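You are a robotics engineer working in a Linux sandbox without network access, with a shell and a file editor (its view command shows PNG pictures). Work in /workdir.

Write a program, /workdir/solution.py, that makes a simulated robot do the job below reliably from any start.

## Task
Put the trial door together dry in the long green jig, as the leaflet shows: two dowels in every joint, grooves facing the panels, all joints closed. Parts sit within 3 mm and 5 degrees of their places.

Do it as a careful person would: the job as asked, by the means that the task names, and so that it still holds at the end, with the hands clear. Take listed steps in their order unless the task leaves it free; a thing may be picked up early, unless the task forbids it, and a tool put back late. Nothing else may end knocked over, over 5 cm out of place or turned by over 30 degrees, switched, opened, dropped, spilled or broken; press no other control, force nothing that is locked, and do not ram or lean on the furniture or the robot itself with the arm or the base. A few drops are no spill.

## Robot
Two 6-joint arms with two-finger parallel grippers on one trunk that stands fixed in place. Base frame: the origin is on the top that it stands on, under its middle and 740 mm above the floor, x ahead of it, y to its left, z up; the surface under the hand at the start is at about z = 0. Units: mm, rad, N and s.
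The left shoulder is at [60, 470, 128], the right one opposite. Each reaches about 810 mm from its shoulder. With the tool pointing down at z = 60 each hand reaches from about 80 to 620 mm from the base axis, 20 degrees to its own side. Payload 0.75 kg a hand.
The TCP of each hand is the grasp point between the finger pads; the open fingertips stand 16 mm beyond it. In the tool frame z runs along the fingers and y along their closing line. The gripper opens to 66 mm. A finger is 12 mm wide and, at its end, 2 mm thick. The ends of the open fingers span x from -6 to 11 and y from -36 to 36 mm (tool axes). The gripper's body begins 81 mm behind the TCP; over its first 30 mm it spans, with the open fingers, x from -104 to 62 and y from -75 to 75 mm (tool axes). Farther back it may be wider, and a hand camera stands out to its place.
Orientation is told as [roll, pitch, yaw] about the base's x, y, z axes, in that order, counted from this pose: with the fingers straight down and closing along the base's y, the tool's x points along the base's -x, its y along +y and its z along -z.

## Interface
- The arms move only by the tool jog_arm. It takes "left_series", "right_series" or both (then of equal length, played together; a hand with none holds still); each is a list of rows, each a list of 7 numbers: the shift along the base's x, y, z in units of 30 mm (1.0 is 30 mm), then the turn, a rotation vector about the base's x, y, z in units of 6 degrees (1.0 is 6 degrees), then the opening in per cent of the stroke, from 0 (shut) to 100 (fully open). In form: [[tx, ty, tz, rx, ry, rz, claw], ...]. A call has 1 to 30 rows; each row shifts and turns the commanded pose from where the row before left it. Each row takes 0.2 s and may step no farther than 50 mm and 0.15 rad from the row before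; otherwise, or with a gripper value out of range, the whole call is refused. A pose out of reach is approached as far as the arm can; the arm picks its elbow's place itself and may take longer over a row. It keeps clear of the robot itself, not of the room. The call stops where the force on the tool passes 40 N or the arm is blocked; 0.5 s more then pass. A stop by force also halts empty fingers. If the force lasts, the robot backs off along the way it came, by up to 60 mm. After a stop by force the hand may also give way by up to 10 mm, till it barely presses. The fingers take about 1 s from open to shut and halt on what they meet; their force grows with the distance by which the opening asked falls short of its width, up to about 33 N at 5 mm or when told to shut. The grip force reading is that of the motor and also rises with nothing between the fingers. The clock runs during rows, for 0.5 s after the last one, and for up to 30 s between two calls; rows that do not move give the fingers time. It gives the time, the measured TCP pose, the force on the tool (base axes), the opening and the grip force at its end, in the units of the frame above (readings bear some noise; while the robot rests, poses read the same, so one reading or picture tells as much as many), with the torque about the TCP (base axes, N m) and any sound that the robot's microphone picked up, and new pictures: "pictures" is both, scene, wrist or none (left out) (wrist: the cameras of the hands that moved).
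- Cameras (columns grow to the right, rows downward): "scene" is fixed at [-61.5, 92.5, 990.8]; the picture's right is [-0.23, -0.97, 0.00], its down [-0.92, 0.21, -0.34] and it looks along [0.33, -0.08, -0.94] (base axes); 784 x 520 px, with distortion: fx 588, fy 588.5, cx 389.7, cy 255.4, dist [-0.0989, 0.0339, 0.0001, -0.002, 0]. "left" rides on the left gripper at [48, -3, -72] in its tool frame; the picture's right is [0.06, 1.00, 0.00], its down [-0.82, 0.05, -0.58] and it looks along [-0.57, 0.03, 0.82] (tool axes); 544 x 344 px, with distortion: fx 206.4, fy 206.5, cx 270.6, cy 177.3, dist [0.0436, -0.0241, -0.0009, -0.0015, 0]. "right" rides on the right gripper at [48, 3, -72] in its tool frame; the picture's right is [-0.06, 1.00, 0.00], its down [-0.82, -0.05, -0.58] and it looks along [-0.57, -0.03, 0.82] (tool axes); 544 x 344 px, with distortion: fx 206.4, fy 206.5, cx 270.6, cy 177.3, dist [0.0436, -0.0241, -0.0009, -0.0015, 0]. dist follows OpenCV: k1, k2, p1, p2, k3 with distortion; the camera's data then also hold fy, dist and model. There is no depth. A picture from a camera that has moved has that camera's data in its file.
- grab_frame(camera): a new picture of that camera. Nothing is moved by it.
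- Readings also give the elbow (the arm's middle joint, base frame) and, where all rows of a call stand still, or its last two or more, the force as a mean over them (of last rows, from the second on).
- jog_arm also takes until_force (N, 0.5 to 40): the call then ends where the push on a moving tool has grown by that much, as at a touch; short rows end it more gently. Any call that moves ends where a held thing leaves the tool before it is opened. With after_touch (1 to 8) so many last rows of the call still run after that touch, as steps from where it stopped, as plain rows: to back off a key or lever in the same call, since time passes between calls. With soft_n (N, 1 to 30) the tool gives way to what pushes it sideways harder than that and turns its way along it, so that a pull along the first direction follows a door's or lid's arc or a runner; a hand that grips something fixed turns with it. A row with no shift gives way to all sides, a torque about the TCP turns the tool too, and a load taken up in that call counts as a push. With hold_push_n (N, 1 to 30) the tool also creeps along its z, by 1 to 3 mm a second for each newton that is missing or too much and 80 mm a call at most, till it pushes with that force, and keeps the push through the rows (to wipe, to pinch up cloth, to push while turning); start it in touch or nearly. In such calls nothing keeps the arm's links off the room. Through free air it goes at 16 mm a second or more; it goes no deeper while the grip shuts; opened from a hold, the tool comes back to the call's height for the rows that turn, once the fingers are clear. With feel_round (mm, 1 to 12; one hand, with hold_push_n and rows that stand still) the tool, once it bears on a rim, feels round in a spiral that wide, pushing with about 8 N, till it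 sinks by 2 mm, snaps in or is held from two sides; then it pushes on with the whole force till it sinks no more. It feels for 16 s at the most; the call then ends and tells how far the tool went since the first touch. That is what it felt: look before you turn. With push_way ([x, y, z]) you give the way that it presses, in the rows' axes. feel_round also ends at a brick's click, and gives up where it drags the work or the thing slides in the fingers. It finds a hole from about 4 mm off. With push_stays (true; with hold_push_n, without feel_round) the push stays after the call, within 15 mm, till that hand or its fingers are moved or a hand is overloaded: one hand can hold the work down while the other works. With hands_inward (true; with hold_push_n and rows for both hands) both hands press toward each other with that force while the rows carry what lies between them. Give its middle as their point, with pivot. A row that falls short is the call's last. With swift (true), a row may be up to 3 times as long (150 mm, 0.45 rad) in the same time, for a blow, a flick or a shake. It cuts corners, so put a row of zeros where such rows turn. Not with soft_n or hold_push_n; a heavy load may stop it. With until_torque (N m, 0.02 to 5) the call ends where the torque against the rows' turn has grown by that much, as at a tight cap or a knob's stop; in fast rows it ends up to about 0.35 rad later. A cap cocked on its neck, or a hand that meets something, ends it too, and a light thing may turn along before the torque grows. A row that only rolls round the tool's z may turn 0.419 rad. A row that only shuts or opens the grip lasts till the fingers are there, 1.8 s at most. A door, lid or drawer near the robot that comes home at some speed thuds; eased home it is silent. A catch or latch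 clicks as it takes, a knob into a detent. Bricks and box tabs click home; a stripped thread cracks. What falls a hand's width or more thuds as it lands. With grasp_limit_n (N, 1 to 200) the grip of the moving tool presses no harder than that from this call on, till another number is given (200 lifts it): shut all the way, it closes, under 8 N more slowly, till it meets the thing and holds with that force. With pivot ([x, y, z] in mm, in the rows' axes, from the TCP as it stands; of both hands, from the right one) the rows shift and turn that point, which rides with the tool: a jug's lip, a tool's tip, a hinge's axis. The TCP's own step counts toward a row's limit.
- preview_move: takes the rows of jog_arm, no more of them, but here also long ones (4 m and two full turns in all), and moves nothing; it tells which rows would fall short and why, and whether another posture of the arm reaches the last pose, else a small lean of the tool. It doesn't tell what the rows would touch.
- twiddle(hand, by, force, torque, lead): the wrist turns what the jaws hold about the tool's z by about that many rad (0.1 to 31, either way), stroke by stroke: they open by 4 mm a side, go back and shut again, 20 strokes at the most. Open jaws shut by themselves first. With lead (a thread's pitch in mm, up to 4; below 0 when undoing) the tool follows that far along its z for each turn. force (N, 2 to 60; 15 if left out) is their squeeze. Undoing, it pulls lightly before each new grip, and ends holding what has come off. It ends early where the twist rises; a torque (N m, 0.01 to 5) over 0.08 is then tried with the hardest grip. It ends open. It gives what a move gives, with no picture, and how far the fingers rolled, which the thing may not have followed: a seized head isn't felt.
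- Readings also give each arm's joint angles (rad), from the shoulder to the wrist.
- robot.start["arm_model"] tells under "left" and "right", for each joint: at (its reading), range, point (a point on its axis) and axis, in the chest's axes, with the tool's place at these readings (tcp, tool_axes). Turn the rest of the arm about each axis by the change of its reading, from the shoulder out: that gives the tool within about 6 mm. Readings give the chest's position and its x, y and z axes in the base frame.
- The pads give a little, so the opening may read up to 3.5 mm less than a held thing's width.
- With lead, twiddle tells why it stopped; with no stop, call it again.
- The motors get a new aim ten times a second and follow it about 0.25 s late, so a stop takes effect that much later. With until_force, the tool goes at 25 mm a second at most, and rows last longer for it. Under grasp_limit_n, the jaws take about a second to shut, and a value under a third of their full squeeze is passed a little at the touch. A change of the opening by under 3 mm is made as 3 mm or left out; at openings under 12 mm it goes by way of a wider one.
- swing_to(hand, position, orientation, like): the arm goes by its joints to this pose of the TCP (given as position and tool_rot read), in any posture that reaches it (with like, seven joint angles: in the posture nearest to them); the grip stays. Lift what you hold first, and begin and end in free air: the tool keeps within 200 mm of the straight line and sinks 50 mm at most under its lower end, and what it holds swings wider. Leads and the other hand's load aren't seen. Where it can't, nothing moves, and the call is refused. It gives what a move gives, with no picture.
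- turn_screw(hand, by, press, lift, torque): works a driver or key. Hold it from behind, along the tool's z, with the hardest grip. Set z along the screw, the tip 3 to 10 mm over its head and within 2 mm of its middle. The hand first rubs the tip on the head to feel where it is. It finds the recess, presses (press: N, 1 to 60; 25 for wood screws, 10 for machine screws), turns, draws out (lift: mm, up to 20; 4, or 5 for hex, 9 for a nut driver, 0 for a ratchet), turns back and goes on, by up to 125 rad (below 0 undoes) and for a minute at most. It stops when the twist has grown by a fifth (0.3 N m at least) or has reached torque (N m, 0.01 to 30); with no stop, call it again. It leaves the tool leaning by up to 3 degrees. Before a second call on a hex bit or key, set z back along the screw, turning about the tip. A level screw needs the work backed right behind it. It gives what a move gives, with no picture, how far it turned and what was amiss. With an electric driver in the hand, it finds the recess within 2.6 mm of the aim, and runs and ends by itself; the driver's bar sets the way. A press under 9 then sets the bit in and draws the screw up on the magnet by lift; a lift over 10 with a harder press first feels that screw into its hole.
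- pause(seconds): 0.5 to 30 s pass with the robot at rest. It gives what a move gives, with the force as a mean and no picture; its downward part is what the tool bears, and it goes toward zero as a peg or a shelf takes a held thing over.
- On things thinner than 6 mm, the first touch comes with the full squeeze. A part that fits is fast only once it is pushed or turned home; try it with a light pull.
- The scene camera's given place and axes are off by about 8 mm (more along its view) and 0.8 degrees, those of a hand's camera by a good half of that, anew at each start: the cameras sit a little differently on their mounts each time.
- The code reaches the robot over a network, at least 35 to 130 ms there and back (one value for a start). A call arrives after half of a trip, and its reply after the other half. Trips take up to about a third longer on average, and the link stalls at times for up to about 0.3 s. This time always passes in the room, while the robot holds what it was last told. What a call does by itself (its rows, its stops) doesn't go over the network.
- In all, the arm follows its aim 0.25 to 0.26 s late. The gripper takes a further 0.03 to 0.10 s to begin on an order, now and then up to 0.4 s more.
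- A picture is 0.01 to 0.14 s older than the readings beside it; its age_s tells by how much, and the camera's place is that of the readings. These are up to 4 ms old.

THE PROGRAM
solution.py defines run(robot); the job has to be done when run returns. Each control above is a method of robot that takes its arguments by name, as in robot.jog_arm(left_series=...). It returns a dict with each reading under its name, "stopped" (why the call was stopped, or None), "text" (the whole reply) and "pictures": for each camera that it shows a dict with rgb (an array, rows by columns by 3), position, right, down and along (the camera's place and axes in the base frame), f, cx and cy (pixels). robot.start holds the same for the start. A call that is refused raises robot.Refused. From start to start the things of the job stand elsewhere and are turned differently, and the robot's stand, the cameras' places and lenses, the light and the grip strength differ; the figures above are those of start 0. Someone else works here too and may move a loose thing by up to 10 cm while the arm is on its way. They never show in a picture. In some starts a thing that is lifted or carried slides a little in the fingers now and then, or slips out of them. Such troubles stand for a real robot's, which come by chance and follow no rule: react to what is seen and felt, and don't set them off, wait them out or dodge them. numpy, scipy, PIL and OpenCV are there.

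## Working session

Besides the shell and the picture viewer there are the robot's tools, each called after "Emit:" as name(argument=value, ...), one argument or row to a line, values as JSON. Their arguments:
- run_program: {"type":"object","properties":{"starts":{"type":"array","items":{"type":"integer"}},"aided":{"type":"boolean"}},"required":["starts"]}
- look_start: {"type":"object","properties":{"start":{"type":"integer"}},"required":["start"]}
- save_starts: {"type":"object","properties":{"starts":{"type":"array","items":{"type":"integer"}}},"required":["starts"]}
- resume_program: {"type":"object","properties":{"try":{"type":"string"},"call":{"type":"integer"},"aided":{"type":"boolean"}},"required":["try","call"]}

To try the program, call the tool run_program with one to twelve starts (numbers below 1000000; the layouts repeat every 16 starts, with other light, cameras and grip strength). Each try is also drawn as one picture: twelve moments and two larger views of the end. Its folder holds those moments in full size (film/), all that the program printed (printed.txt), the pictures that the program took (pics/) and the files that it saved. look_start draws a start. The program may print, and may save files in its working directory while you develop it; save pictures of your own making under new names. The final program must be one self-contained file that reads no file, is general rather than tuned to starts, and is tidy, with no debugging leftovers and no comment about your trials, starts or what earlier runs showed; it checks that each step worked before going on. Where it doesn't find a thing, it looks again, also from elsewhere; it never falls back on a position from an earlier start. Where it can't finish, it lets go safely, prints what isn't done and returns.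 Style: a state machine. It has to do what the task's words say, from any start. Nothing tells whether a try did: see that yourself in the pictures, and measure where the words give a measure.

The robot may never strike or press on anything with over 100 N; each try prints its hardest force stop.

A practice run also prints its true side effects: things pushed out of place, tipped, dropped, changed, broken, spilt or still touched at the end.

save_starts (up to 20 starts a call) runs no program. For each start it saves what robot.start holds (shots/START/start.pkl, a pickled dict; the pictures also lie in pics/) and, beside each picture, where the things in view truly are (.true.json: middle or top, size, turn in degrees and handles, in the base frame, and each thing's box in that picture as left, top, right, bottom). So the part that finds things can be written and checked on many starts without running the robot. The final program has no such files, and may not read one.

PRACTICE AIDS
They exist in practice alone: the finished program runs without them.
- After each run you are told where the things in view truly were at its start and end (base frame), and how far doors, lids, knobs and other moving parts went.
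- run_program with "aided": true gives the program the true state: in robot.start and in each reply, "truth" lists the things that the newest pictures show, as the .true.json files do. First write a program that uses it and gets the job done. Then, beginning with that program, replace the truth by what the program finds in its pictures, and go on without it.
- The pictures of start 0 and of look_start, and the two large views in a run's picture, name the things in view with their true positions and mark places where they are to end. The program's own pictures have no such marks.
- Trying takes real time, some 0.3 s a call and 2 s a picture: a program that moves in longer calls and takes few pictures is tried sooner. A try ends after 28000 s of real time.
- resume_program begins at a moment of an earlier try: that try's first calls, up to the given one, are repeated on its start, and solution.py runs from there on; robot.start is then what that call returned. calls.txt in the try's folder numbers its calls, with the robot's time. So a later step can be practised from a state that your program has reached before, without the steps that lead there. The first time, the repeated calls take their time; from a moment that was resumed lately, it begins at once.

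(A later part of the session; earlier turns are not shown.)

```bash
cd /workdir && cat src/a_core.py src/b_shapes.py
```

```text
"""Dry assembly of the trial door: two rails, three uprights, two panels and twelve dowels.

The shapes of the parts are known; their places are found in pictures.  One Kalman filter holds
the poses of all things together with the errors of the arms' joints and of the cameras' mounts,
and every picture refines it by the edges that it shows.  A state machine works down the leaflet.
Units are mm and rad.  Poses are 4 x 4 matrices in the base frame.
"""
from itertools import product, takewhile

import cv2
import numpy as np
from numpy.linalg import inv, norm
from scipy.spatial.distance import cdist
from scipy.spatial.transform import Rotation

# ---------------------------------------------------------------------------------- geometry

X, Y, Z = np.eye(3)
DEG = np.pi / 180


def rot(vector):
    return cv2.Rodrigues(np.asarray(vector, float))[0]


def rotvec(matrix):
    return Rotation.from_matrix(matrix[:3, :3]).as_rotvec()


def pose(position=(0, 0, 0), rotation=np.eye(3)):
    T = np.eye(4)
    T[:3, :3], T[:3, 3] = rotation, position
    return T


def turn(vector, about=(0, 0, 0)):
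    return pose(about - rot(vector) @ about, rot(vector))


def apply(T, points):
    return points @ T[:3, :3].T + T[:3, 3]


def adjoint(T):
    """Takes a small shift and turn from T's own axes into those that T is given in."""
    A = np.kron(np.eye(2), T[:3, :3])
    A[:3, 3:] = np.cross(T[:3, 3], T[:3, :3].T).T
    return A


def difference(goal, now):
    """The shift and the turn, in base axes, that lead from one pose to another."""
    return np.r_[goal[:3, 3] - now[:3, 3], rotvec(goal[:3, :3] @ now[:3, :3].T)]


def span(a, b):
    """How far apart two poses are, a turn being counted by the way that the wrist goes."""
    cosine = ((a[:3, :3] * b[:3, :3]).sum() - 1) / 2
    return max(norm(a[:3, 3] - b[:3, 3]), 220 * np.arccos(np.clip(cosine, -1, 1)))


def shifted(T, d):
    """The pose that has this difference from another."""
    return pose(T[:3, 3] + d[:3], rot(d[3:]) @ T[:3, :3])


def straight(start, goal, step):
    """Poses along the straight way to a goal, at most a step apart."""
    count = int(span(goal, start) / step) + 1
    return [shifted(start, difference(goal, start) * (k + 1) / count) for k in range(count)]


def unit(v):
    return v / (norm(v, axis=-1, keepdims=True) + 1e-12)


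def box_distance(points, half):
    """How far points lie outside a box round the origin; below zero inside it."""
    outside = np.abs(points) - half
    return norm(np.maximum(outside, 0), axis=-1) + np.minimum(outside.max(-1), 0)


def raised(T, height):
    return pose(height * Z) @ T


HALF_TURN = turn(Z * np.pi)

# -------------------------------------------------------------------------------- kinematics

SIDE = {"left": 1, "right": -1}
OTHER = {"left": "right", "right": "left"}
TOOL_DOWN = np.diag([-1.0, 1.0, -1.0])
UPPER_ARM, FOREARM, HAND = np.array([60.0, 0, 300]), 300.0, 199.7


def shoulder(hand):
    return np.array([60.0, 470 * SIDE[hand], 128])


def forward(hand, q):
    """The tool's pose, and for each of the six joints the twist of its axis (as columns)."""
    roll = -SIDE[hand] * Z
    links = (0 * Z, UPPER_ARM, FOREARM * Z, 0 * Z, 0 * Z, HAND * Z)
    point, R, points, axes = shoulder(hand), np.eye(3), [], []
    for axis, angle, link in zip((roll, Y, Y, roll, Y, roll), q, links):
        points.append(point)
        axes.append(R @ axis)
        R = R @ rot(axis * angle)
        point = point + R @ link
    return pose(point, R), np.c_[np.cross(points, axes), axes].T


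def inverse(hand, T):
    """Joint angles for a tool pose, elbow up; the arm is stretched toward what it cannot reach."""
    sign, upper = -SIDE[hand], norm(UPPER_ARM)
    wrist = T[:3, 3] - HAND * T[:3, 2] - shoulder(hand)
    bend = np.arccos(np.clip((wrist @ wrist - upper**2 - FOREARM**2) / (2 * upper * FOREARM), -1, 1))
    waist = np.arctan2(wrist[1], wrist[0])
    lean = np.arctan2(norm(wrist[:2]), wrist[2])
    lean -= np.arctan2(FOREARM * np.sin(bend), upper + FOREARM * np.cos(bend))
    crank = np.arctan2(UPPER_ARM[0], UPPER_ARM[2])
    R = (rot(Z * waist) @ rot(Y * (lean + bend))).T @ T[:3, :3]
    return np.array([sign * waist, lean - crank, bend + crank, sign * np.arctan2(R[1, 2], R[0, 2]),
                     np.arccos(np.clip(R[2, 2], -1, 1)), sign * np.arctan2(R[2, 1], -R[2, 0])])


def elbow(hand, q):
    return shoulder(hand) + rot(-SIDE[hand] * Z * q[0]) @ rot(Y * q[1]) @ UPPER_ARM


def comfortable(hand, q, spare=0.0):
    """Whether a posture has so many degrees of travel to spare, and its elbow keeps off the wall on the left."""
    low, high = np.array([(26, -120, 15, -165), (150, 120, 121, 165)])
    within = (q[2:] / DEG > low + spare) & (q[2:] / DEG < high - spare)
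    return within.all() and elbow(hand, q)[1] < 502


def read_pose(reply, hand):
    tilt = Rotation.from_euler("xyz", reply[hand + "_tool_rot"]).as_matrix()
    return pose(reply[hand + "_position"], tilt @ TOOL_DOWN)


def read_posture(reply, hand):
    """The joint readings, refined by the finer reading of the tool's pose."""
    q = np.delete(reply[hand + "_joint angles"], 2)
    tool, axes = forward(hand, q)
    weight = np.repeat([1 / 150, 2.0], 3)
    J = adjoint(pose(-tool[:3, 3])) @ axes * weight[:, None]
    return q + np.linalg.solve(J.T @ J + np.eye(6), J.T @ (weight * difference(read_pose(reply, hand), tool)))


def pointing(heading, tilt=0.0):
    """The tool's axes when its camera looks toward a heading and the fingers are tilted that way too."""
    return rot(Z * heading * DEG) @ rot(-Y * tilt * DEG) @ TOOL_DOWN


# ------------------------------------------------------------------------------------ shapes
# A shape's origin is the middle of its underside: x is through the door, y along it and z up.

THICK, WIDE, GROOVE_DEEP = 12.0, 42.0, 5.0
RAIL_LONG, RAIL_HIGH, UPRIGHT_LONG = 346.0, 42.0, 180.0
PANEL_THICK, PANEL_WIDE, PANEL_HIGH = 5.0, 118.0, 188.0
DOWEL_THICK, DOWEL_LONG = 6.0, 35.0
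JOINTS, HOLES = (152.0, 0.0, -152.0), (10.0, -10.0)
RAIL_BORE, UPRIGHT_BORE = 15.0, 20.0
JIG_PLATE, JIG_FLOOR, JIG_TOP = 9.0, 12.0, 36.0
HOLDER_FLOOR, HOLDER_TOP = 5.0, 36.0
RACK_TOP, RACK_FLOOR, RACK_PITCH = 20.0, 8.0, 28.0

BENCH, WOOD, GREEN, WHITE, GREY, SAGE, HOLE, BEECH, VAGUE, BACKDROP = range(10)
COLOURS = np.array([(165, 125, 95), (195, 142, 80), (110, 150, 115), (240, 232, 222), (160, 152, 145),
                    (145, 170, 130), (40, 30, 20), (230, 190, 140), (0, 0, 0), (165, 125, 95)], float)


def box(paint, x, y, z):
    """Each extent is a pair of limits, or one number for a half width about zero."""
    return np.array([np.sort(e) if np.ndim(e) else (-e, e) for e in (x, y, z)], float).T, paint


def hole(y, z):
    return y, z - 0.05, z + 0.05, DOWEL_THICK / 2, HOLE


class Shape:
    """Boxes and upright cylinders (y, bottom, top, radius, paint), with points along their edges."""

    def __init__(self, paint, boxes=(), pegs=()):
        self.paint, self.boxes, self.pegs = paint, list(boxes), list(pegs)
        limits = [b for b, _ in boxes] + [box(0, r, (y - r, y + r), (a, b))[0] for y, a, b, r, _ in pegs]
        self.limits = np.array([np.min(limits, (0, 1)), np.max(limits, (0, 1))])
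        self.size = self.limits[1] - self.limits[0]
        self.footprint = np.ptp([b for b, p in boxes if p == paint] or limits, (0, 1))[:2]
        self.corners = np.stack(np.meshgrid(*self.limits.T), -1).reshape(-1, 3)
        points, ways = [], []
        for (low, high), _ in boxes:
            for axis in range(3):
                count = int((high - low)[axis] / 1.5)
                for u, v in ((0, 0), (0, 1), (1, 0), (1, 1)):
                    share = np.c_[(np.arange(count) + 0.5) / max(count, 1), np.full((count, 2), (u, v))]
                    points.append(low + np.roll(share, axis, 1) * (high - low))
                    ways.append(np.tile(np.eye(3)[axis], (count, 1)))
        ring = np.array([rot(Z * a) @ X for a in np.arange(24) * 15 * DEG])
        for y, _, top, radius, colour in pegs:
            if colour == HOLE:
                points.append(ring * radius + (0, y, top))
                ways.append(np.cross(Z, ring))
        self.points = np.vstack(points + [np.zeros((0, 3))])
        self.ways = np.vstack(ways + [np.zeros((0, 3))])

    def distance(self, points):
        return box_distance(points - self.limits.mean(0), self.size / 2)

    def edges(self, eye):
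        """Points on the edges and their directions; a dowel's outline depends on the eye's place."""
        points, ways = [self.points], [self.ways]
        for y, bottom, top, radius, colour in self.pegs:
            if colour == HOLE:
                continue
            toward = (eye - y * Y) * (1, 1, 0)
            half = np.arccos(min(radius / norm(toward), 1))
            heights = np.arange(bottom + 1, top - 0.5, 0.7)[:, None]
            for angle in (half, -half):
                points.append(y * Y + rot(Z * angle) @ unit(toward) * radius * 1.001 + heights * Z)
                ways.append(np.tile(Z, (len(heights), 1)))
            ring = np.array([rot(Z * a) @ unit(toward) for a in np.linspace(-1.2, 1.2, 9)])
            for level, sign in ((top, -1), (top, 1), (bottom, 1)):
                points.append(sign * ring * radius + (0, y, level))
                ways.append(np.cross(Z, ring))
        return np.vstack(points), np.vstack(ways)

    def cast(self, eye, rays):
        """For each ray: how far along it the shape is hit, the paint there and the face's axis."""
        slope = 1 / np.where(np.abs(rays) < 1e-9, 1e-9, rays)
        depth, paint, face = np.full(len(rays), np.inf), np.zeros(len(rays), int), np.zeros(len(rays), int)

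        def slabs(limits, rows):
            a, b = (limits[0] - eye) * slope[rows], (limits[1] - eye) * slope[rows]
            return np.minimum(a, b), np.maximum(a, b)

        def enter(near, far, colour):
            first = near.max(1)
            hit = (first < far.min(1)) & (first > 0) & (first < depth[rows])
            depth[rows[hit]], paint[rows[hit]], face[rows[hit]] = first[hit], colour, near.argmax(1)[hit]

        near, far = slabs(self.limits, slice(None))
        rows = np.flatnonzero(np.maximum(near.max(1), 0) < far.min(1))
        if len(rows):
            for limits, colour in self.boxes:
                enter(*slabs(limits, rows), colour)
            for y, bottom, top, radius, colour in self.pegs:
                near, far = slabs(np.array([bottom * Z, top * Z]), rows)
                flat, off = rays[rows, :2], eye[:2] - (0, y)
                a, b = (flat**2).sum(1) + 1e-12, flat @ off
                root = np.sqrt(np.maximum(b * b - a * (off @ off - radius**2), 0))
                near[:, :2], far[:, :2] = ((-b - root) / a)[:, None], ((-b + root) / a)[:, None]
                enter(near, far, colour)
        return depth, paint, face


def rail_shape(groove_up):
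    half, floor = RAIL_LONG / 2, RAIL_HIGH - GROOVE_DEEP
    cheeks = [box(WHITE, (3 * s, 6 * s), half, (0, RAIL_HIGH)) for s in (1, -1)]
    if not groove_up:
        return Shape(WHITE, cheeks + [box(WHITE, 3, half, (GROOVE_DEEP, RAIL_HIGH))])
    return Shape(WHITE, cheeks + [box(GREY, 3, half, (0, floor))],
                 [hole(y + dy, floor) for y in JOINTS for dy in HOLES])


def upright_shape(grooves):
    """A muntin has two grooves; a stile has one, on its +y side."""
    half = WIDE / 2
    core = (-half + GROOVE_DEEP * (grooves == 2), half - GROOVE_DEEP)
    cheeks = [box(WHITE, (3 * s, 6 * s), half, (0, UPRIGHT_LONG)) for s in (1, -1)]
    return Shape(WHITE, cheeks + [box(WHITE, 3, core, (0, UPRIGHT_LONG))],
                 [hole(y, UPRIGHT_LONG) for y in HOLES])


JIG = Shape(GREEN, [box(GREEN, 20.2, 200.2, (JIG_PLATE, JIG_TOP)), box(WOOD, 39.5, 200.2, (0, JIG_PLATE))]
            + [box(VAGUE, x, y, (JIG_TOP, JIG_TOP + 0.1))
               for x, y in ((8.3, 175), (20, (174, 177.5)), (20, (-174, -177.5)))])
RACK = Shape(WOOD, [box(WOOD, 12, 175.5, (0, RACK_TOP))])
FULL_RACK = Shape(WOOD, RACK.boxes, [(RACK_PITCH * (i - 5.5), RACK_TOP, RACK_FLOOR + DOWEL_LONG - 0.7, DOWEL_THICK / 2,
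                                      BEECH) for i in range(12)])
LOWER_RAIL, UPPER_RAIL = rail_shape(True), rail_shape(False)
STILE, MUNTIN = upright_shape(1), upright_shape(2)
ANY_UPRIGHT = Shape(WHITE, [box(WHITE, THICK / 2, WIDE / 2, (0, UPRIGHT_LONG))], STILE.pegs)
PANEL = Shape(SAGE, [box(SAGE, PANEL_THICK / 2, PANEL_WIDE / 2, (0, PANEL_HIGH))])
DOWEL = Shape(BEECH, pegs=[(0, 0.7, DOWEL_LONG - 0.7, DOWEL_THICK / 2, BEECH)])

# The outline of the finger on the +y side as its camera sees it, from the pad's plane, in tool axes.
FINGER = np.array([(15.5, 14.6, -20), (8.2, 0.7, 16), (8.2, 0, 16), (-2, 0, 16), (-13.2, 3.1, -20)])
FINGERTIP = np.array([3.0, 0, 16])


def finger_outline(sign, opening):
    return (FINGER + Y * opening / 2) * (1, sign, 1)


# Rows of balls (centre and radius) that cover a finger and the rest of the hand, in tool axes.
FINGER_BALLS = np.vstack([np.linspace(*row) for row in (
    ((1, 1.5, 13.5, 3), (-12, 13, -45, 11), 10), ((5, 1.5, 13.5, 3), (14, 13, -45, 11), 10),
    ((1, 9, -25, 8), (1, 14, -70, 13), 4), ((-12, 14, -65, 13), (14, 14, -65, 13), 2))])
HAND_BALLS = np.vstack([np.linspace(*row) for row in (
    ((-10, -65, -92, 13), (-10, 65, -92, 13), 9), ((10, -65, -92, 13), (10, 65, -92, 13), 9),
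    ((53, 0, -81, 15), (25, 0, -100, 12), 3), ((-30, 0, -125, 34), (-80, 0, -128, 34), 3),
    ((0, 0, -125, 38), (0, 0, -HAND, 38), 4))])


def arm_balls(hand, q, opening):
    """Balls in the base frame that cover an arm."""
    tool, middle = forward(hand, q)[0], elbow(hand, q)
    finger = FINGER_BALLS + (0, opening / 2, 0, 0)
    balls = np.vstack([finger, finger * (1, -1, 1, 1), HAND_BALLS])
    balls[:, :3] = apply(tool, balls[:, :3])
    return np.vstack([balls, np.linspace(balls[-1], (*middle, 42), 9),
                      np.linspace((*middle, 50), (*shoulder(hand), 60), 6)])
```

```bash
cd /workdir && cat src/c_vision.py
```

```text
# ------------------------------------------------------------------------------------ vision

ALL_ROUND = unit(np.mgrid[-1:2, -1:2, -1:2].reshape(3, -1).T)


def tone(rgb):
    """Brightness and two colour contrasts, as logarithms: light and colour cast only shift them."""
    mix = np.float32([[0.2, 1.5, 0], [0.2, -1.5, 1.5], [0.2, 0, -1.5]])
    return np.log(np.asarray(rgb, np.float32) + 12) @ mix


def sample(image, spots):
    """The image's values at a two-dimensional array of pixel places."""
    return cv2.remap(image, spots.astype(np.float32), None, cv2.INTER_LINEAR, borderMode=cv2.BORDER_REPLICATE)


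def rise(change, steps):
    """The part of changes in tone that goes the expected way; where none is expected, any way counts."""
    return np.where(steps.any(-1), (change * steps).sum(-1), norm(change, axis=-1))


class Picture:
    """A camera's picture, with the arms' postures and openings at that time."""

    def __init__(self, camera, data, reply):
        self.rgb, self.hand = np.ascontiguousarray(data["rgb"]), camera if camera in SIDE else None
        self.q = {hand: read_posture(reply, hand) for hand in SIDE}
        self.opening = {hand: reply[hand + "_grip_width"] for hand in SIDE}
        self.focal = np.array([data["f"], data.get("fy", data["f"])])
        self.centre = np.array([data["cx"], data["cy"]])
        self.dist = np.array(data.get("dist", np.zeros(5)), float)
        axes = np.array([data["right"], data["down"], data["along"]]).T
        self.told = pose(data["position"], Rotation.from_matrix(axes).as_matrix())
        self.sharp = cv2.GaussianBlur(self.rgb.astype(np.float32), (0, 0), 0.6)
        self.tones = {blur: tone(cv2.GaussianBlur(self.sharp, (0, 0), blur)) for blur in (1, 2)}
        self.free = None

    def cover(self, image, hulls):
        """Fills in the outlines of convex sets of points that are given in the camera's axes."""
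        for hull in hulls:
            points = hull[hull[:, 2] > 10]
            if len(points):
                cv2.fillConvexPoly(image, cv2.convexHull(np.int32(np.round(self.pixels(points)))), 1)
        return image

    def shows(self, spots):
        u, v = np.moveaxis(np.round(spots).astype(int), -1, 0)
        return self.free[np.clip(v, 0, self.free.shape[0] - 1), np.clip(u, 0, self.free.shape[1] - 1)]

    def pixels(self, points):
        """Where points that are given in the camera's axes appear."""
        x, y = np.moveaxis(points[..., :2] / np.maximum(points[..., 2:], 1e-3), -1, 0)
        k1, k2, p1, p2, k3 = self.dist
        r2 = np.minimum(x * x + y * y, 2.9)
        scale = 1 + r2 * (k1 + r2 * (k2 + r2 * k3)) + 2 * np.clip(p1 * y + p2 * x, -0.05, 0.05)
        return np.stack([x * scale + p2 * r2, y * scale + p1 * r2], -1) * self.focal + self.centre

    def rays(self, spots):
        matrix = np.diag([*self.focal, 1.0])
        matrix[:2, 2] = self.centre
        flat = cv2.undistortPointsIter(spots.reshape(-1, 1, 2), matrix, self.dist, None, None, (3, 25, 1e-3))
        return np.c_[flat[:, 0], np.ones(len(flat))]

    def contrast(self, spots, normals, steps, blur):
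        """How well edges at these places (one row for each guess) show the expected steps in tone."""
        reach = normals * (blur + 0.5)
        change = sample(self.tones[blur], spots + reach) - sample(self.tones[blur], spots - reach)
        return np.where(self.shows(spots), np.tanh(rise(change, steps) / 0.25), 0.15).mean(-1)

    def find_edges(self, spots, normals, steps, reach):
        """For each spot: how far along its normal the expected edge lies, and whether there is one."""
        offsets = np.arange(-np.ceil(reach) - 1.5, np.ceil(reach) + 1.6, 0.5)
        line = spots[:, None] + normals[:, None] * offsets[:, None]
        along = normals[:, None, ::-1] * (1, -1)
        profile = sum(sample(self.sharp, line + along * k) for k in (-0.8, 0, 0.8)) / 3
        tones = tone(profile)
        step = rise(tones[:, 5:-1] - tones[:, 1:-5], steps[:, None])
        slope = norm(profile[:, 3:-1] - profile[:, 1:-3], axis=2)
        before, here, after = slope[:, :-2], slope[:, 1:-1], slope[:, 2:]
        peak = (here >= before) & (here > after) & (here > 5) & (step > 0.04)
        score = peak * np.minimum(step, 0.25) * np.exp(-0.5 * (offsets[3:-3] / reach) ** 2)
        best = np.arange(len(spots)), score.argmax(1)
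        fine = (before - after)[best] / np.minimum((before - 2 * here + after)[best], -1e-6)
        return offsets[3:-3][best[1]] + 0.25 * np.clip(fine, -1, 1), score[best] > 0


class Unknown:
    """Six numbers of the filter's state: a pose, corrected in its own axes, or six joint errors."""

    def __init__(self, value, first):
        self.value, self.rows = value, slice(first, first + 6)

    def corrected(self, change):
        d = change[self.rows]
        return self.value + d if self.value.ndim == 1 else self.value @ pose(d[:3], rot(d[3:]))


class Body:
    """A thing of the job.  Its place is given in the axes of its bearer: a hand, a body or None for the bench."""

    def __init__(self, shape, place, bearer):
        self.shape, self.place, self.bearer = shape, place, bearer
        self.veiled = 0.0  # a holder may hide it up to this height


class World:
    """What is known of the things, of the arms' errors and of the cameras' mounts."""

    OFFSET = np.array([1.2, 1.2, 1.2, 3, 3, 3]) * DEG
    DRIFT = np.array([0.06, 0.06, 0.06, 0.1, 0.1, 0.1]) * DEG
    JITTER = np.array([0.035, 0.035, 0.04, 0.06, 0.06, 0.06]) * DEG

    def __init__(self, scene, mounts, postures):
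        self.unknowns, self.cov, self.bodies = [], np.zeros((0, 0)), []
        self.random = np.random.default_rng(0)
        self.q = dict(postures)
        self.scene = self.unknown(scene, [8, 8, 14] + [DEG] * 3)
        self.mount = {h: self.unknown(mounts[h], [4, 4, 6] + [0.3 * DEG] * 3) for h in SIDE}
        self.errors = {h: [self.unknown(np.zeros(6), spread) for spread in (self.OFFSET, self.DRIFT, self.JITTER)]
                       for h in SIDE}

    def unknown(self, value, spread):
        self.unknowns.append(Unknown(value, len(self.cov)))
        self.cov = np.pad(self.cov, (0, 6))
        self.cov[-6:, -6:] = np.diag(np.square(spread))
        return self.unknowns[-1]

    def add(self, shape, place, spread, bearer=None):
        self.bodies.append(Body(shape, self.unknown(place, spread), bearer))
        return self.bodies[-1]

    def state(self):
        return {u: u.value for u in self.unknowns}, self.cov.copy(), dict(self.q), list(self.bodies)

    def restore(self, state):
        values, cov, q, bodies = state
        self.unknowns, self.cov, self.q, self.bodies = list(values), cov.copy(), dict(q), list(bodies)
        for unknown, value in values.items():
            unknown.value = value

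    def fade(self, unknown, keep, added):
        self.cov[unknown.rows] *= np.reshape(keep, (-1, 1))
        self.cov[:, unknown.rows] *= keep
        self.cov[unknown.rows, unknown.rows] += added

    def moved(self, hand, q):
        """Takes a new posture of an arm; its small errors change with the way it has gone."""
        if np.array_equal(q, self.q[hand]):
            return
        _, drift, jitter = self.errors[hand]
        change = np.abs(q - self.q[hand])
        for error, spread, keep in ((drift, self.DRIFT, np.exp(-norm(change) / 0.5 - change / 0.05)),
                                    (jitter, self.JITTER, np.exp(-change / 0.001))):
            error.value = error.value * keep
            self.fade(error, keep, np.diag(spread**2 * (1 - keep**2)))
        self.q[hand] = q

    def loosen(self, body, spread, about=(0, 0, 0), keep=1.0):
        """Allows that a body has shifted and turned, in its own axes, about a point of it."""
        A = adjoint(pose(about))
        self.fade(body.place, keep, A @ np.diag(np.square(spread)) @ A.T)

    def put(self, body, bearer, place, spread, about=(0, 0, 0)):
        """Hands a body over to a new bearer, in whose axes the place is given."""
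        body.bearer, body.place.value, body.veiled = bearer, place, 0.0
        self.loosen(body, spread, about, keep=0.0)

    def turn_about(self, body):
        """Gives a body the axes of its twin that is turned half round."""
        body.place.value = body.place.value @ HALF_TURN
        self.fade(body.place, np.array([-1.0, -1, 1, -1, -1, 1]), 0.0)

    def joint_error(self, hand):
        return sum(error.value for error in self.errors[hand])

    def tool(self, hand):
        return forward(hand, self.q[hand] + self.joint_error(hand))[0]

    def place(self, body):
        """The pose of a body or of any other bearer in the base frame."""
        if isinstance(body, Body):
            return self.place(body.bearer) @ body.place.value
        return self.tool(body) if body else np.eye(4)

    def chain(self, bearer, unknown):
        """A pose in the base frame, and its twist for a change of each number of the state."""
        T, A = np.eye(4), np.zeros((6, len(self.cov)))
        if isinstance(bearer, Body):
            T, A = self.chain(bearer.bearer, bearer.place)
        elif bearer:
            T, axes = forward(bearer, self.q[bearer] + self.joint_error(bearer))
            for error in self.errors[bearer]:
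                A[:, error.rows] = axes
        T = T @ unknown.value
        A[:, unknown.rows] = adjoint(T)
        return T, A

    def camera(self, picture):
        for hand in SIDE:
            self.moved(hand, picture.q[hand])
        return self.chain(picture.hand, self.mount.get(picture.hand, self.scene))

    def mask(self, picture):
        """Marks the pixels that the robot does not cover."""
        robot, view = np.zeros(picture.rgb.shape[:2], np.uint8), inv(self.camera(picture)[0])
        for hand, opening in picture.opening.items():
            if hand != picture.hand:
                balls = arm_balls(hand, self.q[hand] + self.joint_error(hand), opening)[:, None]
                picture.cover(robot, apply(view, balls[..., :3]) + balls[..., 3:] * ALL_ROUND)
                continue
            for sign in (1, -1):
                line = picture.pixels(apply(inv(self.mount[hand].value), finger_outline(sign, opening)))
                base, low = line[0] - (0, 6), line[-1] + 3 * (line[-1] - line[-2])
                outline = [base + (sign * 600, 0), base, *line, low, low + (sign * 600, 0)]
                cv2.fillPoly(robot, [np.int32(np.round(outline))], 1)
        robot[[0, -1]] = robot[:, [0, -1]] = 1
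        picture.free = cv2.dilate(robot, cv2.getStructuringElement(cv2.MORPH_ELLIPSE, (7, 7))) == 0
        return picture

    def view(self, picture, body):
        """A body's pose in the camera's axes, and its twist in its own axes for each number of the state."""
        (camera, by_camera), (place, by_place) = self.camera(picture), self.chain(body.bearer, body.place)
        return inv(camera) @ place, adjoint(inv(place)) @ (by_place - by_camera)

    def cast(self, eye, rays):
        """Depth, paint and unsigned normal of what the rays hit."""
        depth = np.where(rays[:, 2] < -1e-3, (eye[2] + 5) / np.maximum(-rays[:, 2], 1e-3), 1e6)
        x, y, _ = (eye + rays * depth[:, None]).T
        paint = np.where((x > 0) & (x < 490) & (np.abs(y) < 480), BENCH, BACKDROP)
        normal = np.tile(Z, (len(rays), 1))
        for body in self.bodies:
            T = self.place(body)
            far, colour, face = body.shape.cast(apply(inv(T), eye), rays @ T[:3, :3])
            hit = far < depth
            depth[hit], paint[hit] = far[hit], colour[hit]
            normal[hit] = 0.3 if body.shape is DOWEL else np.abs(T[:3, face[hit]].T)
        return depth, paint, normal

    def outline(self, picture, body):
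        """The points on a body's edges that should show well, with their normals and steps in tone.

        The step is zero where it cannot be foreseen: at a dowel, before the backdrop, between two upright faces.
        """
        camera, view = self.camera(picture)[0], self.view(picture, body)[0]
        points, ways = body.shape.edges(inv(view)[:3, 3])
        seen = apply(view, points)
        spots = picture.pixels(seen)
        along = picture.pixels(apply(view, points + 0.2 * ways)) - spots
        normals = unit(along)[:, ::-1] * (1, -1)
        rows = np.flatnonzero((seen[:, 2] > 20) & (norm(seen[:, :2], axis=1) < 1.5 * seen[:, 2])
                              & picture.shows(spots))
        rows = rows[self.cast(camera[:3, 3], seen[rows] @ camera[:3, :3].T)[0] > 1 - 0.3 / seen[rows, 2]]
        cells = np.c_[np.round(spots[rows] / (1.5 if body.shape is DOWEL else 2.5)), np.round(ways[rows])]
        rows = rows[np.unique(cells, axis=0, return_index=True)[1]]
        if not len(rows):
            return points[rows], normals[rows], np.zeros((0, 3))
        beside = spots[rows] + normals[rows] * np.array([-2.2, -0.3, 0.3, 2.2])[:, None, None]
        _, paint, facing = self.cast(camera[:3, 3], picture.rays(beside) @ camera[:3, :3].T)
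        looks = np.c_[tone(COLOURS[paint] * (0.55 + 0.45 * facing[:, 2:])), 0.15 * facing[:, :2]]
        paint, changes = paint.reshape(4, -1), np.diff(looks.reshape(4, -1, 5), axis=0)
        before, size, after = norm(changes, axis=2)
        good = (size > 0.12) & (np.maximum(before, after) < 0.6 * size) & (paint != VAGUE).all(0)
        good &= apply(camera, seen[rows])[:, 2] > body.veiled + 3
        steps = changes[1, :, :3]
        foreseen = (norm(steps, axis=1) > 0.12) & ~np.isin(paint[1:3], (BACKDROP, BEECH)).any(0)
        foreseen &= (paint[1:3] != SAGE).all(0) | (paint[1:3] == BENCH).any(0)
        return points[rows[good]], normals[rows[good]], (unit(steps) * foreseen[:, None])[good]

    @staticmethod
    def flow(picture, view, points):
        """Where a body's points appear, and how that changes with a twist of the body."""
        spots = picture.pixels(apply(view, points))
        moved = np.stack([points + 0.01 * e for e in np.eye(3)] + [points + np.cross(1e-4 * e, points)
                                                                   for e in np.eye(3)])
        change = (picture.pixels(apply(view, moved)) - spots) / np.repeat([0.01, 1e-4], 3)[:, None, None]
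        return spots, np.moveaxis(change, 0, -1)

    def search(self, picture, spots, flow, normals, steps, cov):
        """The twist, among those that the filter allows, that lays the outline best on the picture."""
        rows = self.random.permutation(len(spots))[:400]
        spots, flow, normals, steps = spots[rows], flow[rows], normals[rows], steps[rows]
        root = np.linalg.cholesky(cov + 1e-14 * np.eye(6))
        flow = np.float32(flow @ root).reshape(-1, 6).T
        guesses = self.random.normal(size=(2500, 6)) * self.random.uniform(0.2, 1.5, (2500, 1))
        for blur in (2, 2, 2, 1, 1, 1):
            moved = np.float32(spots) + (np.float32(guesses) @ flow).reshape(len(guesses), -1, 2)
            score = picture.contrast(moved, np.float32(normals), steps, blur) - 0.004 * (guesses**2).sum(1)
            best = guesses[np.argsort(-score)[:20]]
            scatter = self.random.normal(size=(300, 20)) @ (best - best.mean(0)) / 8
            guesses = np.vstack([best, best[self.random.integers(0, 6, 300)] + scatter])
        return root @ best[0]

    def observe(self, picture, body, need=0.5):
        """Fits a body to a picture.  Tells the share of its outline that was found, and the outline's size.

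        The filter takes the fit only if that share is as large as needed.
        """
        view, A = self.view(picture, body)
        start = [Unknown(u.value, u.rows.start) for u in self.unknowns]
        gain, shift = self.cov @ A.T, np.zeros(6)
        cov = A @ gain
        points, normals, steps = self.outline(picture, body)
        if len(points) < 8:
            return 0.0, 0
        slack = adjoint(pose(points.mean(0))) * np.repeat([0.1, 0.001], 3)
        cov += slack @ slack.T
        spots, flow = self.flow(picture, view, points)
        doubt = np.sqrt(np.percentile(np.einsum("nik,kl,nil->n", flow, cov, flow), 80))

        def settle(twist):
            change = gain @ np.linalg.solve(cov, twist)
            for unknown, was in zip(self.unknowns, start):
                unknown.value = was.corrected(change)

        if doubt > 1.3:
            shift = self.search(picture, spots, flow, normals, steps, cov)
        for reach in (3, 2, 1.5):
            if doubt > 1.3 and reach != 2:
                settle(shift)
                points, normals, steps = self.outline(picture, body)
                if len(points) < 8:
                    settle(0 * shift)
                    return 0.0, 0
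            spots, flow = self.flow(picture, view @ pose(shift[:3], rot(shift[3:])), points)
            offset, found = picture.find_edges(spots, normals, steps, reach)
            J = np.einsum("ni,nik->nk", normals, flow)
            target = offset + J @ shift
            for _ in range(6):
                weight = found / (1 + ((target - J @ shift) / (0.3 * reach)) ** 2) / 0.8**2
                information = J.T @ (J * weight[:, None])
                shift = np.linalg.solve(information + inv(cov), J.T @ (weight * target))
        share = np.mean(found & (np.abs(target - J @ shift) < 0.8))
        settle(shift * (share >= need))
        if share >= need:
            self.cov -= gain @ np.linalg.solve(np.eye(6) + information @ cov, information) @ gain.T
            self.cov = (self.cov + self.cov.T) / 2
        return share, len(points)

    def see_fingers(self, picture):
        """Finds how a camera sits on its hand from the outline of the open fingers."""
        mount, share = self.mount[picture.hand], np.linspace(0.15, 0.85, 12)[:, None]
        points, ways, signs = [], [], []
        for sign in (1, -1):
            back, ridge, front, rear, low = finger_outline(sign, picture.opening[picture.hand])
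            for a, b in (((back + ridge) / 2, ridge), (front, rear), (rear, (rear + low) / 2)):
                points.append(a + share * (b - a))
                ways.append(np.tile(sign * unit(b - a), (len(share), 1)))
        points, ways = np.vstack(points), np.vstack(ways)
        view, A = inv(mount.value), -adjoint(mount.value)
        gain = self.cov[:, mount.rows] @ A.T
        cov = A @ gain[mount.rows] + np.diag(np.repeat([0.1, 0.002], 3) ** 2)
        spots, flow = self.flow(picture, view, points)
        normals = unit(picture.pixels(apply(view, points + ways)) - spots)[:, ::-1] * (-1, 1)
        steps = np.tile(np.float32([1, 0, 0]), (len(points), 1))
        picture.free = np.ones(picture.rgb.shape[:2], bool)
        shift = self.search(picture, spots, flow, normals, steps, cov)
        for reach in (3, 2, 1.5):
            spots, flow = self.flow(picture, view @ pose(shift[:3], rot(shift[3:])), points)
            offset, found = picture.find_edges(spots, normals, steps, reach)
            J = np.einsum("ni,nik->nk", normals, flow)
            target = offset + J @ shift
            for _ in range(6):
                weight = found / (1 + ((target - J @ shift) / (0.3 * reach)) ** 2) / 0.8**2
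                information = J.T @ (J * weight[:, None])
                shift = np.linalg.solve(information + inv(cov), J.T @ (weight * target))
        share = np.mean(found & (np.abs(target - J @ shift) < 0.8))
        if share >= 0.6:
            change = gain @ np.linalg.solve(cov, shift)
            for unknown in self.unknowns:
                unknown.value = unknown.corrected(change)
            self.cov -= gain @ np.linalg.solve(np.eye(6) + information @ cov, information) @ gain.T
        return share
```

```bash
cd /workdir && cat src/d_find.py; cat dev/tp dev/t_plan.py dev/go.py dev/mk.py
```

```text
# ---------------------------------------------------------------------------- finding things

CELL = 3.0
BENCH_GRID = np.stack(np.meshgrid(np.arange(30, 660, CELL), np.arange(-500, 500, CELL), 0, indexing="ij"), -1)[:, :, 0]
UNSURE = (4, 4, 3, 0.01, 0.015, 0.04)


def paint_map(world, picture, paint):
    """How much each pixel has the colour of a paint, judged against the colour of the bench."""
    spots = picture.pixels(apply(inv(world.camera(picture)[0]), BENCH_GRID[:150:5, ::5]))
    shown = picture.shows(spots)
    if shown.sum() < 20:
        return None
    colour = (picture.tones[1] - np.median(sample(picture.tones[1], spots)[shown], 0))[..., 1:]
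    wanted = (tone(COLOURS[paint]) - tone(COLOURS[BENCH]))[1:]
    strength = np.clip(colour @ wanted / (wanted @ wanted) * 2.5 - 0.4, 0, 1)
    return np.float32(strength * np.clip((unit(colour) @ unit(wanted) - 0.86) / 0.08, 0, 1))


def footprints(world, pictures, shape, heights, count):
    """The likeliest places on the bench for a block of a shape's paint and footprint that fills these heights."""
    size, (total, views) = shape.footprint, np.zeros((2,) + BENCH_GRID.shape[:2], np.float32)
    for picture in pictures:
        view, painted = inv(world.camera(picture)[0]), paint_map(world, picture, shape.paint)
        if painted is None:
            continue
        known = picture.cover(0 * painted, [apply(view @ world.place(b), b.shape.corners) for b in world.bodies])
        for height in heights:
            spots = picture.pixels(apply(view, BENCH_GRID + height * Z))
            shown = picture.shows(spots) * (1 - sample(known, spots))
            total += shown * np.log(0.1 + sample(painted, spots))
            views += shown
    filled = np.exp((total + 0.3 * np.log(0.3)) / (views + 0.3))
    reach = int((norm(size) / 2 + 18) / CELL)
    around = np.moveaxis(np.mgrid[-reach:reach + 1, -reach:reach + 1], 0, -1) * CELL
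    best, angles = np.zeros((2,) + filled.shape)
    for angle in np.arange(0, np.pi, 2 * CELL / max(size)):
        outside = (np.abs(around @ rot(Z * angle)[:2, :2]) - np.divide(size, 2)).max(-1)
        inner, ring = np.clip(0.5 - outside / CELL, 0, 1), (outside > 3) & (outside < 15)
        score = cv2.filter2D(filled, -1, np.float32(inner / inner.sum() - 1.2 * ring / ring.sum()))
        angles[score > best] = angle
        best = np.maximum(best, score)
    places = []
    while len(places) < count and best.max() > 0.02:
        cell = np.unravel_index(best.argmax(), best.shape)
        places.append(pose(BENCH_GRID[cell], rot(Z * angles[cell])))
        best[(np.abs(apply(inv(places[-1]), BENCH_GRID)[..., :2]) < np.divide(size, 2) + 15).all(-1)] = 0
    return places


def find_standing(world, pictures, shapes, count=1, spread=UNSURE):
    """Adds up to so many things of like shapes to the world, those that the pictures bear out best."""
    _, long, high = shapes[0].size
    foot, veiled = (0, 0) if shapes[0] in (JIG, RACK) else (HOLDER_FLOOR, min(HOLDER_TOP, 0.53 * high))

    def fit(shape, place, doubt):
        body = world.add(shape, place, doubt)
        body.veiled = veiled
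        sizes = [len(world.outline(picture, body)[0]) * world.random.uniform(0.3, 1) for picture in pictures]
        agreement(world, [pictures[k] for k in np.argsort(sizes)[::-1]], body)
        return body

    heights = np.linspace(max(veiled, 0.4 * high), foot + high - 3, 3)
    guesses = footprints(world, pictures, shapes[0], heights, count + 5)
    before, fits, found = world.state(), [], []
    for guess, shape, twist in product(guesses, shapes, (0, 8, -8)):
        body = fit(shape, guess @ pose(foot * Z, rot(Z * twist / long)), spread)
        place = world.place(body)
        if abs(place[2, 3] - foot) < 9 and place[2, 2] > np.cos(4 * DEG):
            fits.append((agreement(world, pictures, body, need=np.inf), shape, place))
        world.restore(before)
    for score, shape, place in sorted(fits, key=lambda fit: -fit[0]):
        vacant = all(b.shape.distance(apply(inv(world.place(b)) @ place, high / 2 * Z)) > 8 for b in world.bodies)
        if vacant: log('   fit', shape.size, fmt(place), int(score * 100))
        if vacant and score > (0.72 if long == RAIL_LONG else 0.5) and len(found) < count:
            found.append(fit(shape, place, np.multiply(spread, 0.25)))
    return found


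def agreement(world, pictures, body, need=0.5, floor=20):
    """The share of a body's outline that the pictures show, marked down if little of it is in view."""
    shares, counts = np.array([world.observe(picture, body, need) for picture in pictures]).T
    return shares @ counts / (counts.sum() + floor)


def track(world, pictures, body, spread, about):
    """Fits a body that has likely moved by a spread about a point of it, but may have moved much farther."""
    before, best = world.state(), (-1.0, 0.0, None)
    for scale, order in ((1, 1), (5, 1), (5, -1), (25, 1), (25, -1)):
        world.loosen(body, np.multiply(spread, scale), about)
        share = agreement(world, pictures[::order], body, floor=1)
        if share - 0.025 * np.log(scale) > best[0]:
            best = share - 0.025 * np.log(scale), share, world.state()
            if scale > 1: log('    wider', scale, round(share, 2))
        world.restore(before)
    world.restore(best[2])
    return best[1]


def shade(world, pictures, body, points, beside):
    """How bright points of a body are against those to either side of them, in the view where they are darkest."""
    ratios = [1.0]
    for picture, slip in product(pictures, (-0.3, 0, 0.3)):
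        camera = world.camera(picture)[0]
        seen = apply(world.view(picture, body)[0], np.array(points) + np.outer(slip + np.array([0, 1, -1]), beside)[:, None])
        spots = picture.pixels(seen)
        clear = world.cast(camera[:3, 3], seen[0] @ camera[:3, :3].T)[0] > 1 - 8 / seen[0, :, 2]
        clear &= picture.shows(spots).all(0) & (norm(spots[1] - spots[2], axis=1) > 4)
        if clear.sum() >= 2:
            light = sample(picture.sharp, spots)[:, clear].mean((1, 2)) + 5
            ratios.append(light[0] / light[1:].min())
    return min(ratios)

#!/bin/bash
python3 /workdir/dev/t_plan.py $1 $2 $3 2>&1 | grep -v "dowel under\|^ \|Trace" | cut -c1-150 | sed "1i == $*"
"""t_plan.py x y [first piece]: kinematic dry run of the whole job, with no vision"""
exec(open('/workdir/dev/dbg.py').read())
LAST={}
def log(*a):
    if a[0].strip() in ('grip','watch'): LAST[a[0].strip()+' '+a[1]]=' '.join(map(str,a[2:]))
    if a[0].strip()=='press' and isinstance(a[1],str): LAST['press']='%s %s'%a[1:3]
def save(*a): pass
class Fake:
    Refused=KeyError
    def __init__(s):
        s.T=dict(HOME); s.open={h:66. for h in SIDE}; s.t=0; s.job=None
        d=pickle.load(open('/workdir/shots/0/start.pkl','rb')); s.start=d
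    def reply(s):
        r=dict(time_s=s.t,stopped=None,text='')
        for h in SIDE:
            T=s.T[h]; r[h+'_position']=T[:3,3]; r[h+'_tool_rot']=Rotation.from_matrix(T[:3,:3]@TOOL_DOWN).as_euler('xyz')
            r[h+'_joint angles']=np.insert(inverse(h,T),2,0); r[h+'_ft_force']=np.zeros(3); r[h+'_gripper_force']=0
            j=s.job; w=s.open[h]
            if j and j.part and (j.state in('grasp','hand_over') or j.part.bearer==h): w=max(w,j.part.shape.size[0]-1)
            r[h+'_grip_width']=w
        return r
    def jog_arm(s,**k):
        for h in SIDE:
            for row in k.get(h+'_series',[]):
                assert norm(row[:3])*30<50 and norm(row[3:6])*6*DEG<0.15,row
                s.T[h]=pose(s.T[h][:3,3]+np.array(row[:3])*30,rot(np.array(row[3:6])*6*DEG)@s.T[h][:3,:3]); s.open[h]=row[6]*.66; s.t+=.2
        s.t+=.5
        if 'hold_push_n' in k: s.T[s.job.hand]=raised(s.T[s.job.hand],-s.job.height())
        return s.reply()
    def swing_to(s,hand,position,orientation,like):
        s.T[hand]=pose(position,Rotation.from_euler('xyz',orientation).as_matrix()@TOOL_DOWN); return s.reply()
Arm.lead=lambda s,q,w:np.zeros(6); Job.look=lambda *a,**k:1.0
_sw=Rig.sweep
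def sweep(s,h,path,point,sway=(0,0),force=0):
    j=s.robot.job
    if force and j.state!='lower' and (j.state=='press' or j.piece.shape is not DOWEL): path=s.line(h,[raised(s.world.tool(h),-j.height() if j.state!='press' else apply(j.seat(),j.piece.shape.size[2]*Z)[2]-apply(s.world.tool(h),point)[2])])
    _sw(s,h,path,point,sway)
Rig.sweep=sweep
def build(x,y,first,rail=None):
    f=Fake(); j=Job(f); f.job=j; w=j.world; j.rig.take(f.reply()); [j.rig.relax(h) for h in SIDE]; J=pose((x,y,0)); Q=turn(Z*np.pi/2)
    add=lambda s,p,R=np.eye(4):w.add(s,J@pose(p)@R,UNSURE)
    j.jig=add(JIG,(0,0,0)); j.rack=add(RACK,(-100,0,0)); add(LOWER_RAIL,*(rail or((46,248,6),Q))); add(UPPER_RAIL,(46,-248,6),Q)
    add(STILE,(-55,336,6),HALF_TURN); add(MUNTIN,(20,336,6)); add(STILE,(95,336,6)); add(PANEL,(30,-317,6),Q); add(PANEL,(30,-374,6),Q)
    for yy,*_ in FULL_RACK.pegs: w.add(DOWEL,pose((0,yy,RACK_FLOOR)),UNSURE,j.rack)
    jig=Piece('jig',JIG,None,None,np.eye(4)); jig.body=j.jig; j.todo=leaflet(jig,first); j.state='choose'
    return f,j
if __name__=='__main__':
  f,j=build(float(sys.argv[1]),float(sys.argv[2]),sys.argv[3]); t0=time.time()
  while j.state:
    st=j.state
    try: j.state=getattr(j,st)()
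    except Trouble as e: print('TROUBLE',st,j.piece.name,e,LAST); raise
    if st=='check': print('%-28s t=%4.0f cpu=%3.0f'%(j.piece.name,f.t,time.time()-t0),'; '.join(k+' '+v for k,v in LAST.items())); LAST.clear()
@recorded
def run(robot):
    if 'RESUME' in globals():
        job=resume(robot)
        if 'time_s' in robot.start: job.rig.take(robot.start)
    else: job=Job(robot)
    try: job.run()
    finally:
        print('state',job.state,job.piece and job.piece.name,'done',len(job.done))
"""mk.py script [try call]: builds solution.py from src, the recorder and a dev script."""
import sys,glob,pickle,base64
s=''.join(open(f).read() for f in sorted(glob.glob('/workdir/src/[a-z]_*.py')))
if len(sys.argv)>1:
    s+=open('/workdir/dev/rec.py').read()+open(sys.argv[1]).read()
if len(sys.argv)>2:
    ck=pickle.load(open(f'/workdir/runs/{sys.argv[2]}/ck.pkl','rb'))[1]; n=int(sys.argv[3])
    s+='\nRESUME=(%d,%r)\n'%(n,base64.b64encode(ck[n]))
open('/workdir/solution.py','w').write(s); compile(s,'solution','exec')
```

```bash
cd /workdir && (timeout 560 dev/tp 320 50 left > /tmp/tp1.txt &  timeout 560 dev/tp 320 0 right > /tmp/tp2.txt; wait); cat /tmp/tp1.txt /tmp/tp2.txt
```

```text
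== 320 50 left
bottom rail                  t=  40 cpu=  2 grip left 13 -5 0 4.4 70; watch right 180 57 72 12
left stile                   t= 379 cpu=  9 grip left 20 0 0 42.0 79; watch right 180 45 72 12
left panel                   t= 433 cpu= 10 grip right 20 0 39 25.9 51; watch left 180 70 72 34
muntin                       t= 506 cpu= 13 grip left 20 0 18 11.7 49; watch right 180 45 72 12
right panel                  t= 574 cpu= 14 grip right 20 0 3 44.8 47; watch left 180 45 72 12
right stile                  t= 653 cpu= 17 grip left 16 5 45 -0.7 35; watch right 180 45 72 12
dowel in the left stile      t= 697 cpu= 18 grip left 11 0 0 5.2 72; watch right 180 45 72 12; press left 3.0
dowel in the left stile      t= 753 cpu= 19 grip left 11 0 0 5.2 76; watch right 180 45 72 12; press left 3.0
dowel in the muntin          t= 808 cpu= 20 grip left 11 0 15 4.9 47; watch right 180 45 72 12; press left 6.5
dowel in the muntin          t= 860 cpu= 21 grip left 11 0 12 5.0 49; watch right 180 45 72 12; press left 6.5
dowel in the right stile     t= 907 cpu= 21 grip right 11 0 3 5.2 47; watch left 180 45 72 12; press right 6.0
dowel in the right stile     t= 958 cpu= 22 grip right 11 0 0 5.2 51; watch left 180 45 72 12; press right 3.0
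left stile                   t= 971 cpu= 23 watch right 180 45 82 12
muntin                       t= 977 cpu= 23 watch right 180 45 72 34
right stile                  t= 997 cpu= 25 watch right 180 45 72 34
top rail                     t=1124 cpu= 27 grip right 20 0 39 12.5 52; watch left 180 45 72 34; press left 3.0
== 320 0 right
bottom rail                  t=  41 cpu=  1 grip left 13 -5 0 4.4 52; watch right 180 57 72 12
right stile                  t= 401 cpu=  9 grip left 20 0 54 39.6 48; watch right 180 57 72 34
right panel                  t= 473 cpu= 10 grip right 20 0 12 30.9 49; watch left 180 45 72 12
muntin                       t= 539 cpu= 11 grip left 20 0 9 16.3 47; watch right 180 45 72 34
left panel                   t= 604 cpu= 17 grip right 12 0 45 6.2 45; watch left 180 45 72 12
left stile                   t= 681 cpu= 18 grip left 20 0 0 11.1 60; watch right 180 45 82 12
dowel in the left stile      t= 746 cpu= 23 grip left 11 0 0 5.2 60; watch right 180 45 72 12; press left 3.0
dowel in the left stile      t= 800 cpu= 23 grip left 11 0 0 5.2 65; watch right 180 45 72 12; press left 3.0
dowel in the muntin          t= 853 cpu= 24 grip left 11 0 27 4.6 49; watch right 180 45 72 12; press left 6.5
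dowel in the muntin          t= 905 cpu= 25 grip left 11 0 24 4.6 52; watch right 180 45 72 12; press left 6.5
dowel in the right stile     t= 953 cpu= 25 grip right 11 0 0 5.2 60; watch left 180 45 72 12; press right 3.0
dowel in the right stile     t=1005 cpu= 26 grip right 11 0 0 5.2 65; watch left 180 45 72 12; press right 3.0
right stile                  t=1023 cpu= 26 watch right 180 45 72 34
muntin                       t=1031 cpu= 27 watch right 180 45 72 34
left stile                   t=1039 cpu= 27 watch right 180 45 82 12
top rail                     t=1187 cpu= 30 grip right 20 0 27 12.9 48; watch left 180 45 72 34; press left 3.0
```

```bash
cd /workdir && cat dev/ed.py dev/rec.py | head -120; cat dev/lq
```

```text
def sub(f,a,b):
    f='/workdir/src/'+f; s=open(f).read(); assert s.count(a)==1,(f,a,s.count(a)); open(f,'w').write(s.replace(a,b))
def between(f,a,b,new):
    """replace from the start of a up to the start of b"""
    f='/workdir/src/'+f; s=open(f).read(); assert s.count(a)==1,(f,a,s.count(a)); i=s.index(a); j=s.index(b,i+1) if b else len(s); open(f,'w').write(s[:i]+new+s[j:])


import pickle, time, traceback, io, base64, zlib
np.set_printoptions(precision=2,suppress=True,linewidth=200)
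_LOG=open('log.txt','w')
_REC=[]
_BASE=[0]
def ncall(): return _BASE[0]+len(_REC)-1
def log(*a): print('[%d]'%ncall(),*a,file=_LOG,flush=True)
def fmt(T): return '%s %s'%(np.round(T[:3,3],1),np.round(Rotation.from_matrix(T[:3,:3]).as_euler('xyz',degrees=True),2))
def fd(d): return np.round(np.r_[d[:3],d[3:]/DEG],2)
def extra(t): return [l for l in t.split('\n') if not l.startswith(('left_','right_','chest','time_s')) and 'joints allow' not in l]
class Recorder:
    def __init__(s,robot): s._r=robot; s.start=robot.start; s.Refused=robot.Refused; _REC.append(('start',{},robot.start))
    def __getattr__(s,n):
        def f(**k):
            r=getattr(s._r,n)(**k); _REC.append((n,k,r))
            if r.get('stopped'): log('STOP',r['stopped'][:150])
            return r
        return f
class _P(pickle.Pickler):
    def persistent_id(s,o):
        if isinstance(o,Recorder): return 'ROBOT'
        if isinstance(o,Shape) or (isinstance(o,type) and o.__module__==Shape.__module__):
            return next(k for k,v in globals().items() if v is o)
def dumps(o):
    b=io.BytesIO(); _P(b).dump(o); return zlib.compress(b.getvalue(),1)
_CK={}
def save(o,name=''):
    _CK[ncall()]=dumps(o); log('CHECKPOINT',name)
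def resume(robot):
    class U(pickle.Unpickler):
        def persistent_load(s,k): return robot if k=='ROBOT' else globals()[k]
    _BASE[0]=RESUME[0]
    return U(io.BytesIO(zlib.decompress(base64.b64decode(RESUME[1])))).load()
def _pack():
    out=[]
    for n,k,r in _REC:
        r=dict(r); r['pictures']={c:dict(p,rgb=cv2.imencode('.png',np.ascontiguousarray(p['rgb']))[1]) for c,p in (r.get('pictures') or {}).items()}
        out.append((n,k,r))
    pickle.dump(out,open('rec.pkl','wb')); pickle.dump((_BASE[0],_CK),open('ck.pkl','wb'))
def recorded(main):
    def run(robot):
        t0=time.time()
        try: main(Recorder(robot))
        except Exception: log(traceback.format_exc()); print(traceback.format_exc()[-300:])
        log('real',time.time()-t0); _pack()
    return run
#!/bin/bash
# lq run from to: terse log
/workdir/dev/lr $1 $2 $3 130 | grep -v 'lead\|nudge\| grip\| look\|width\| watch\|## [cglprs][ahroeul][aeilorswc]' 
```

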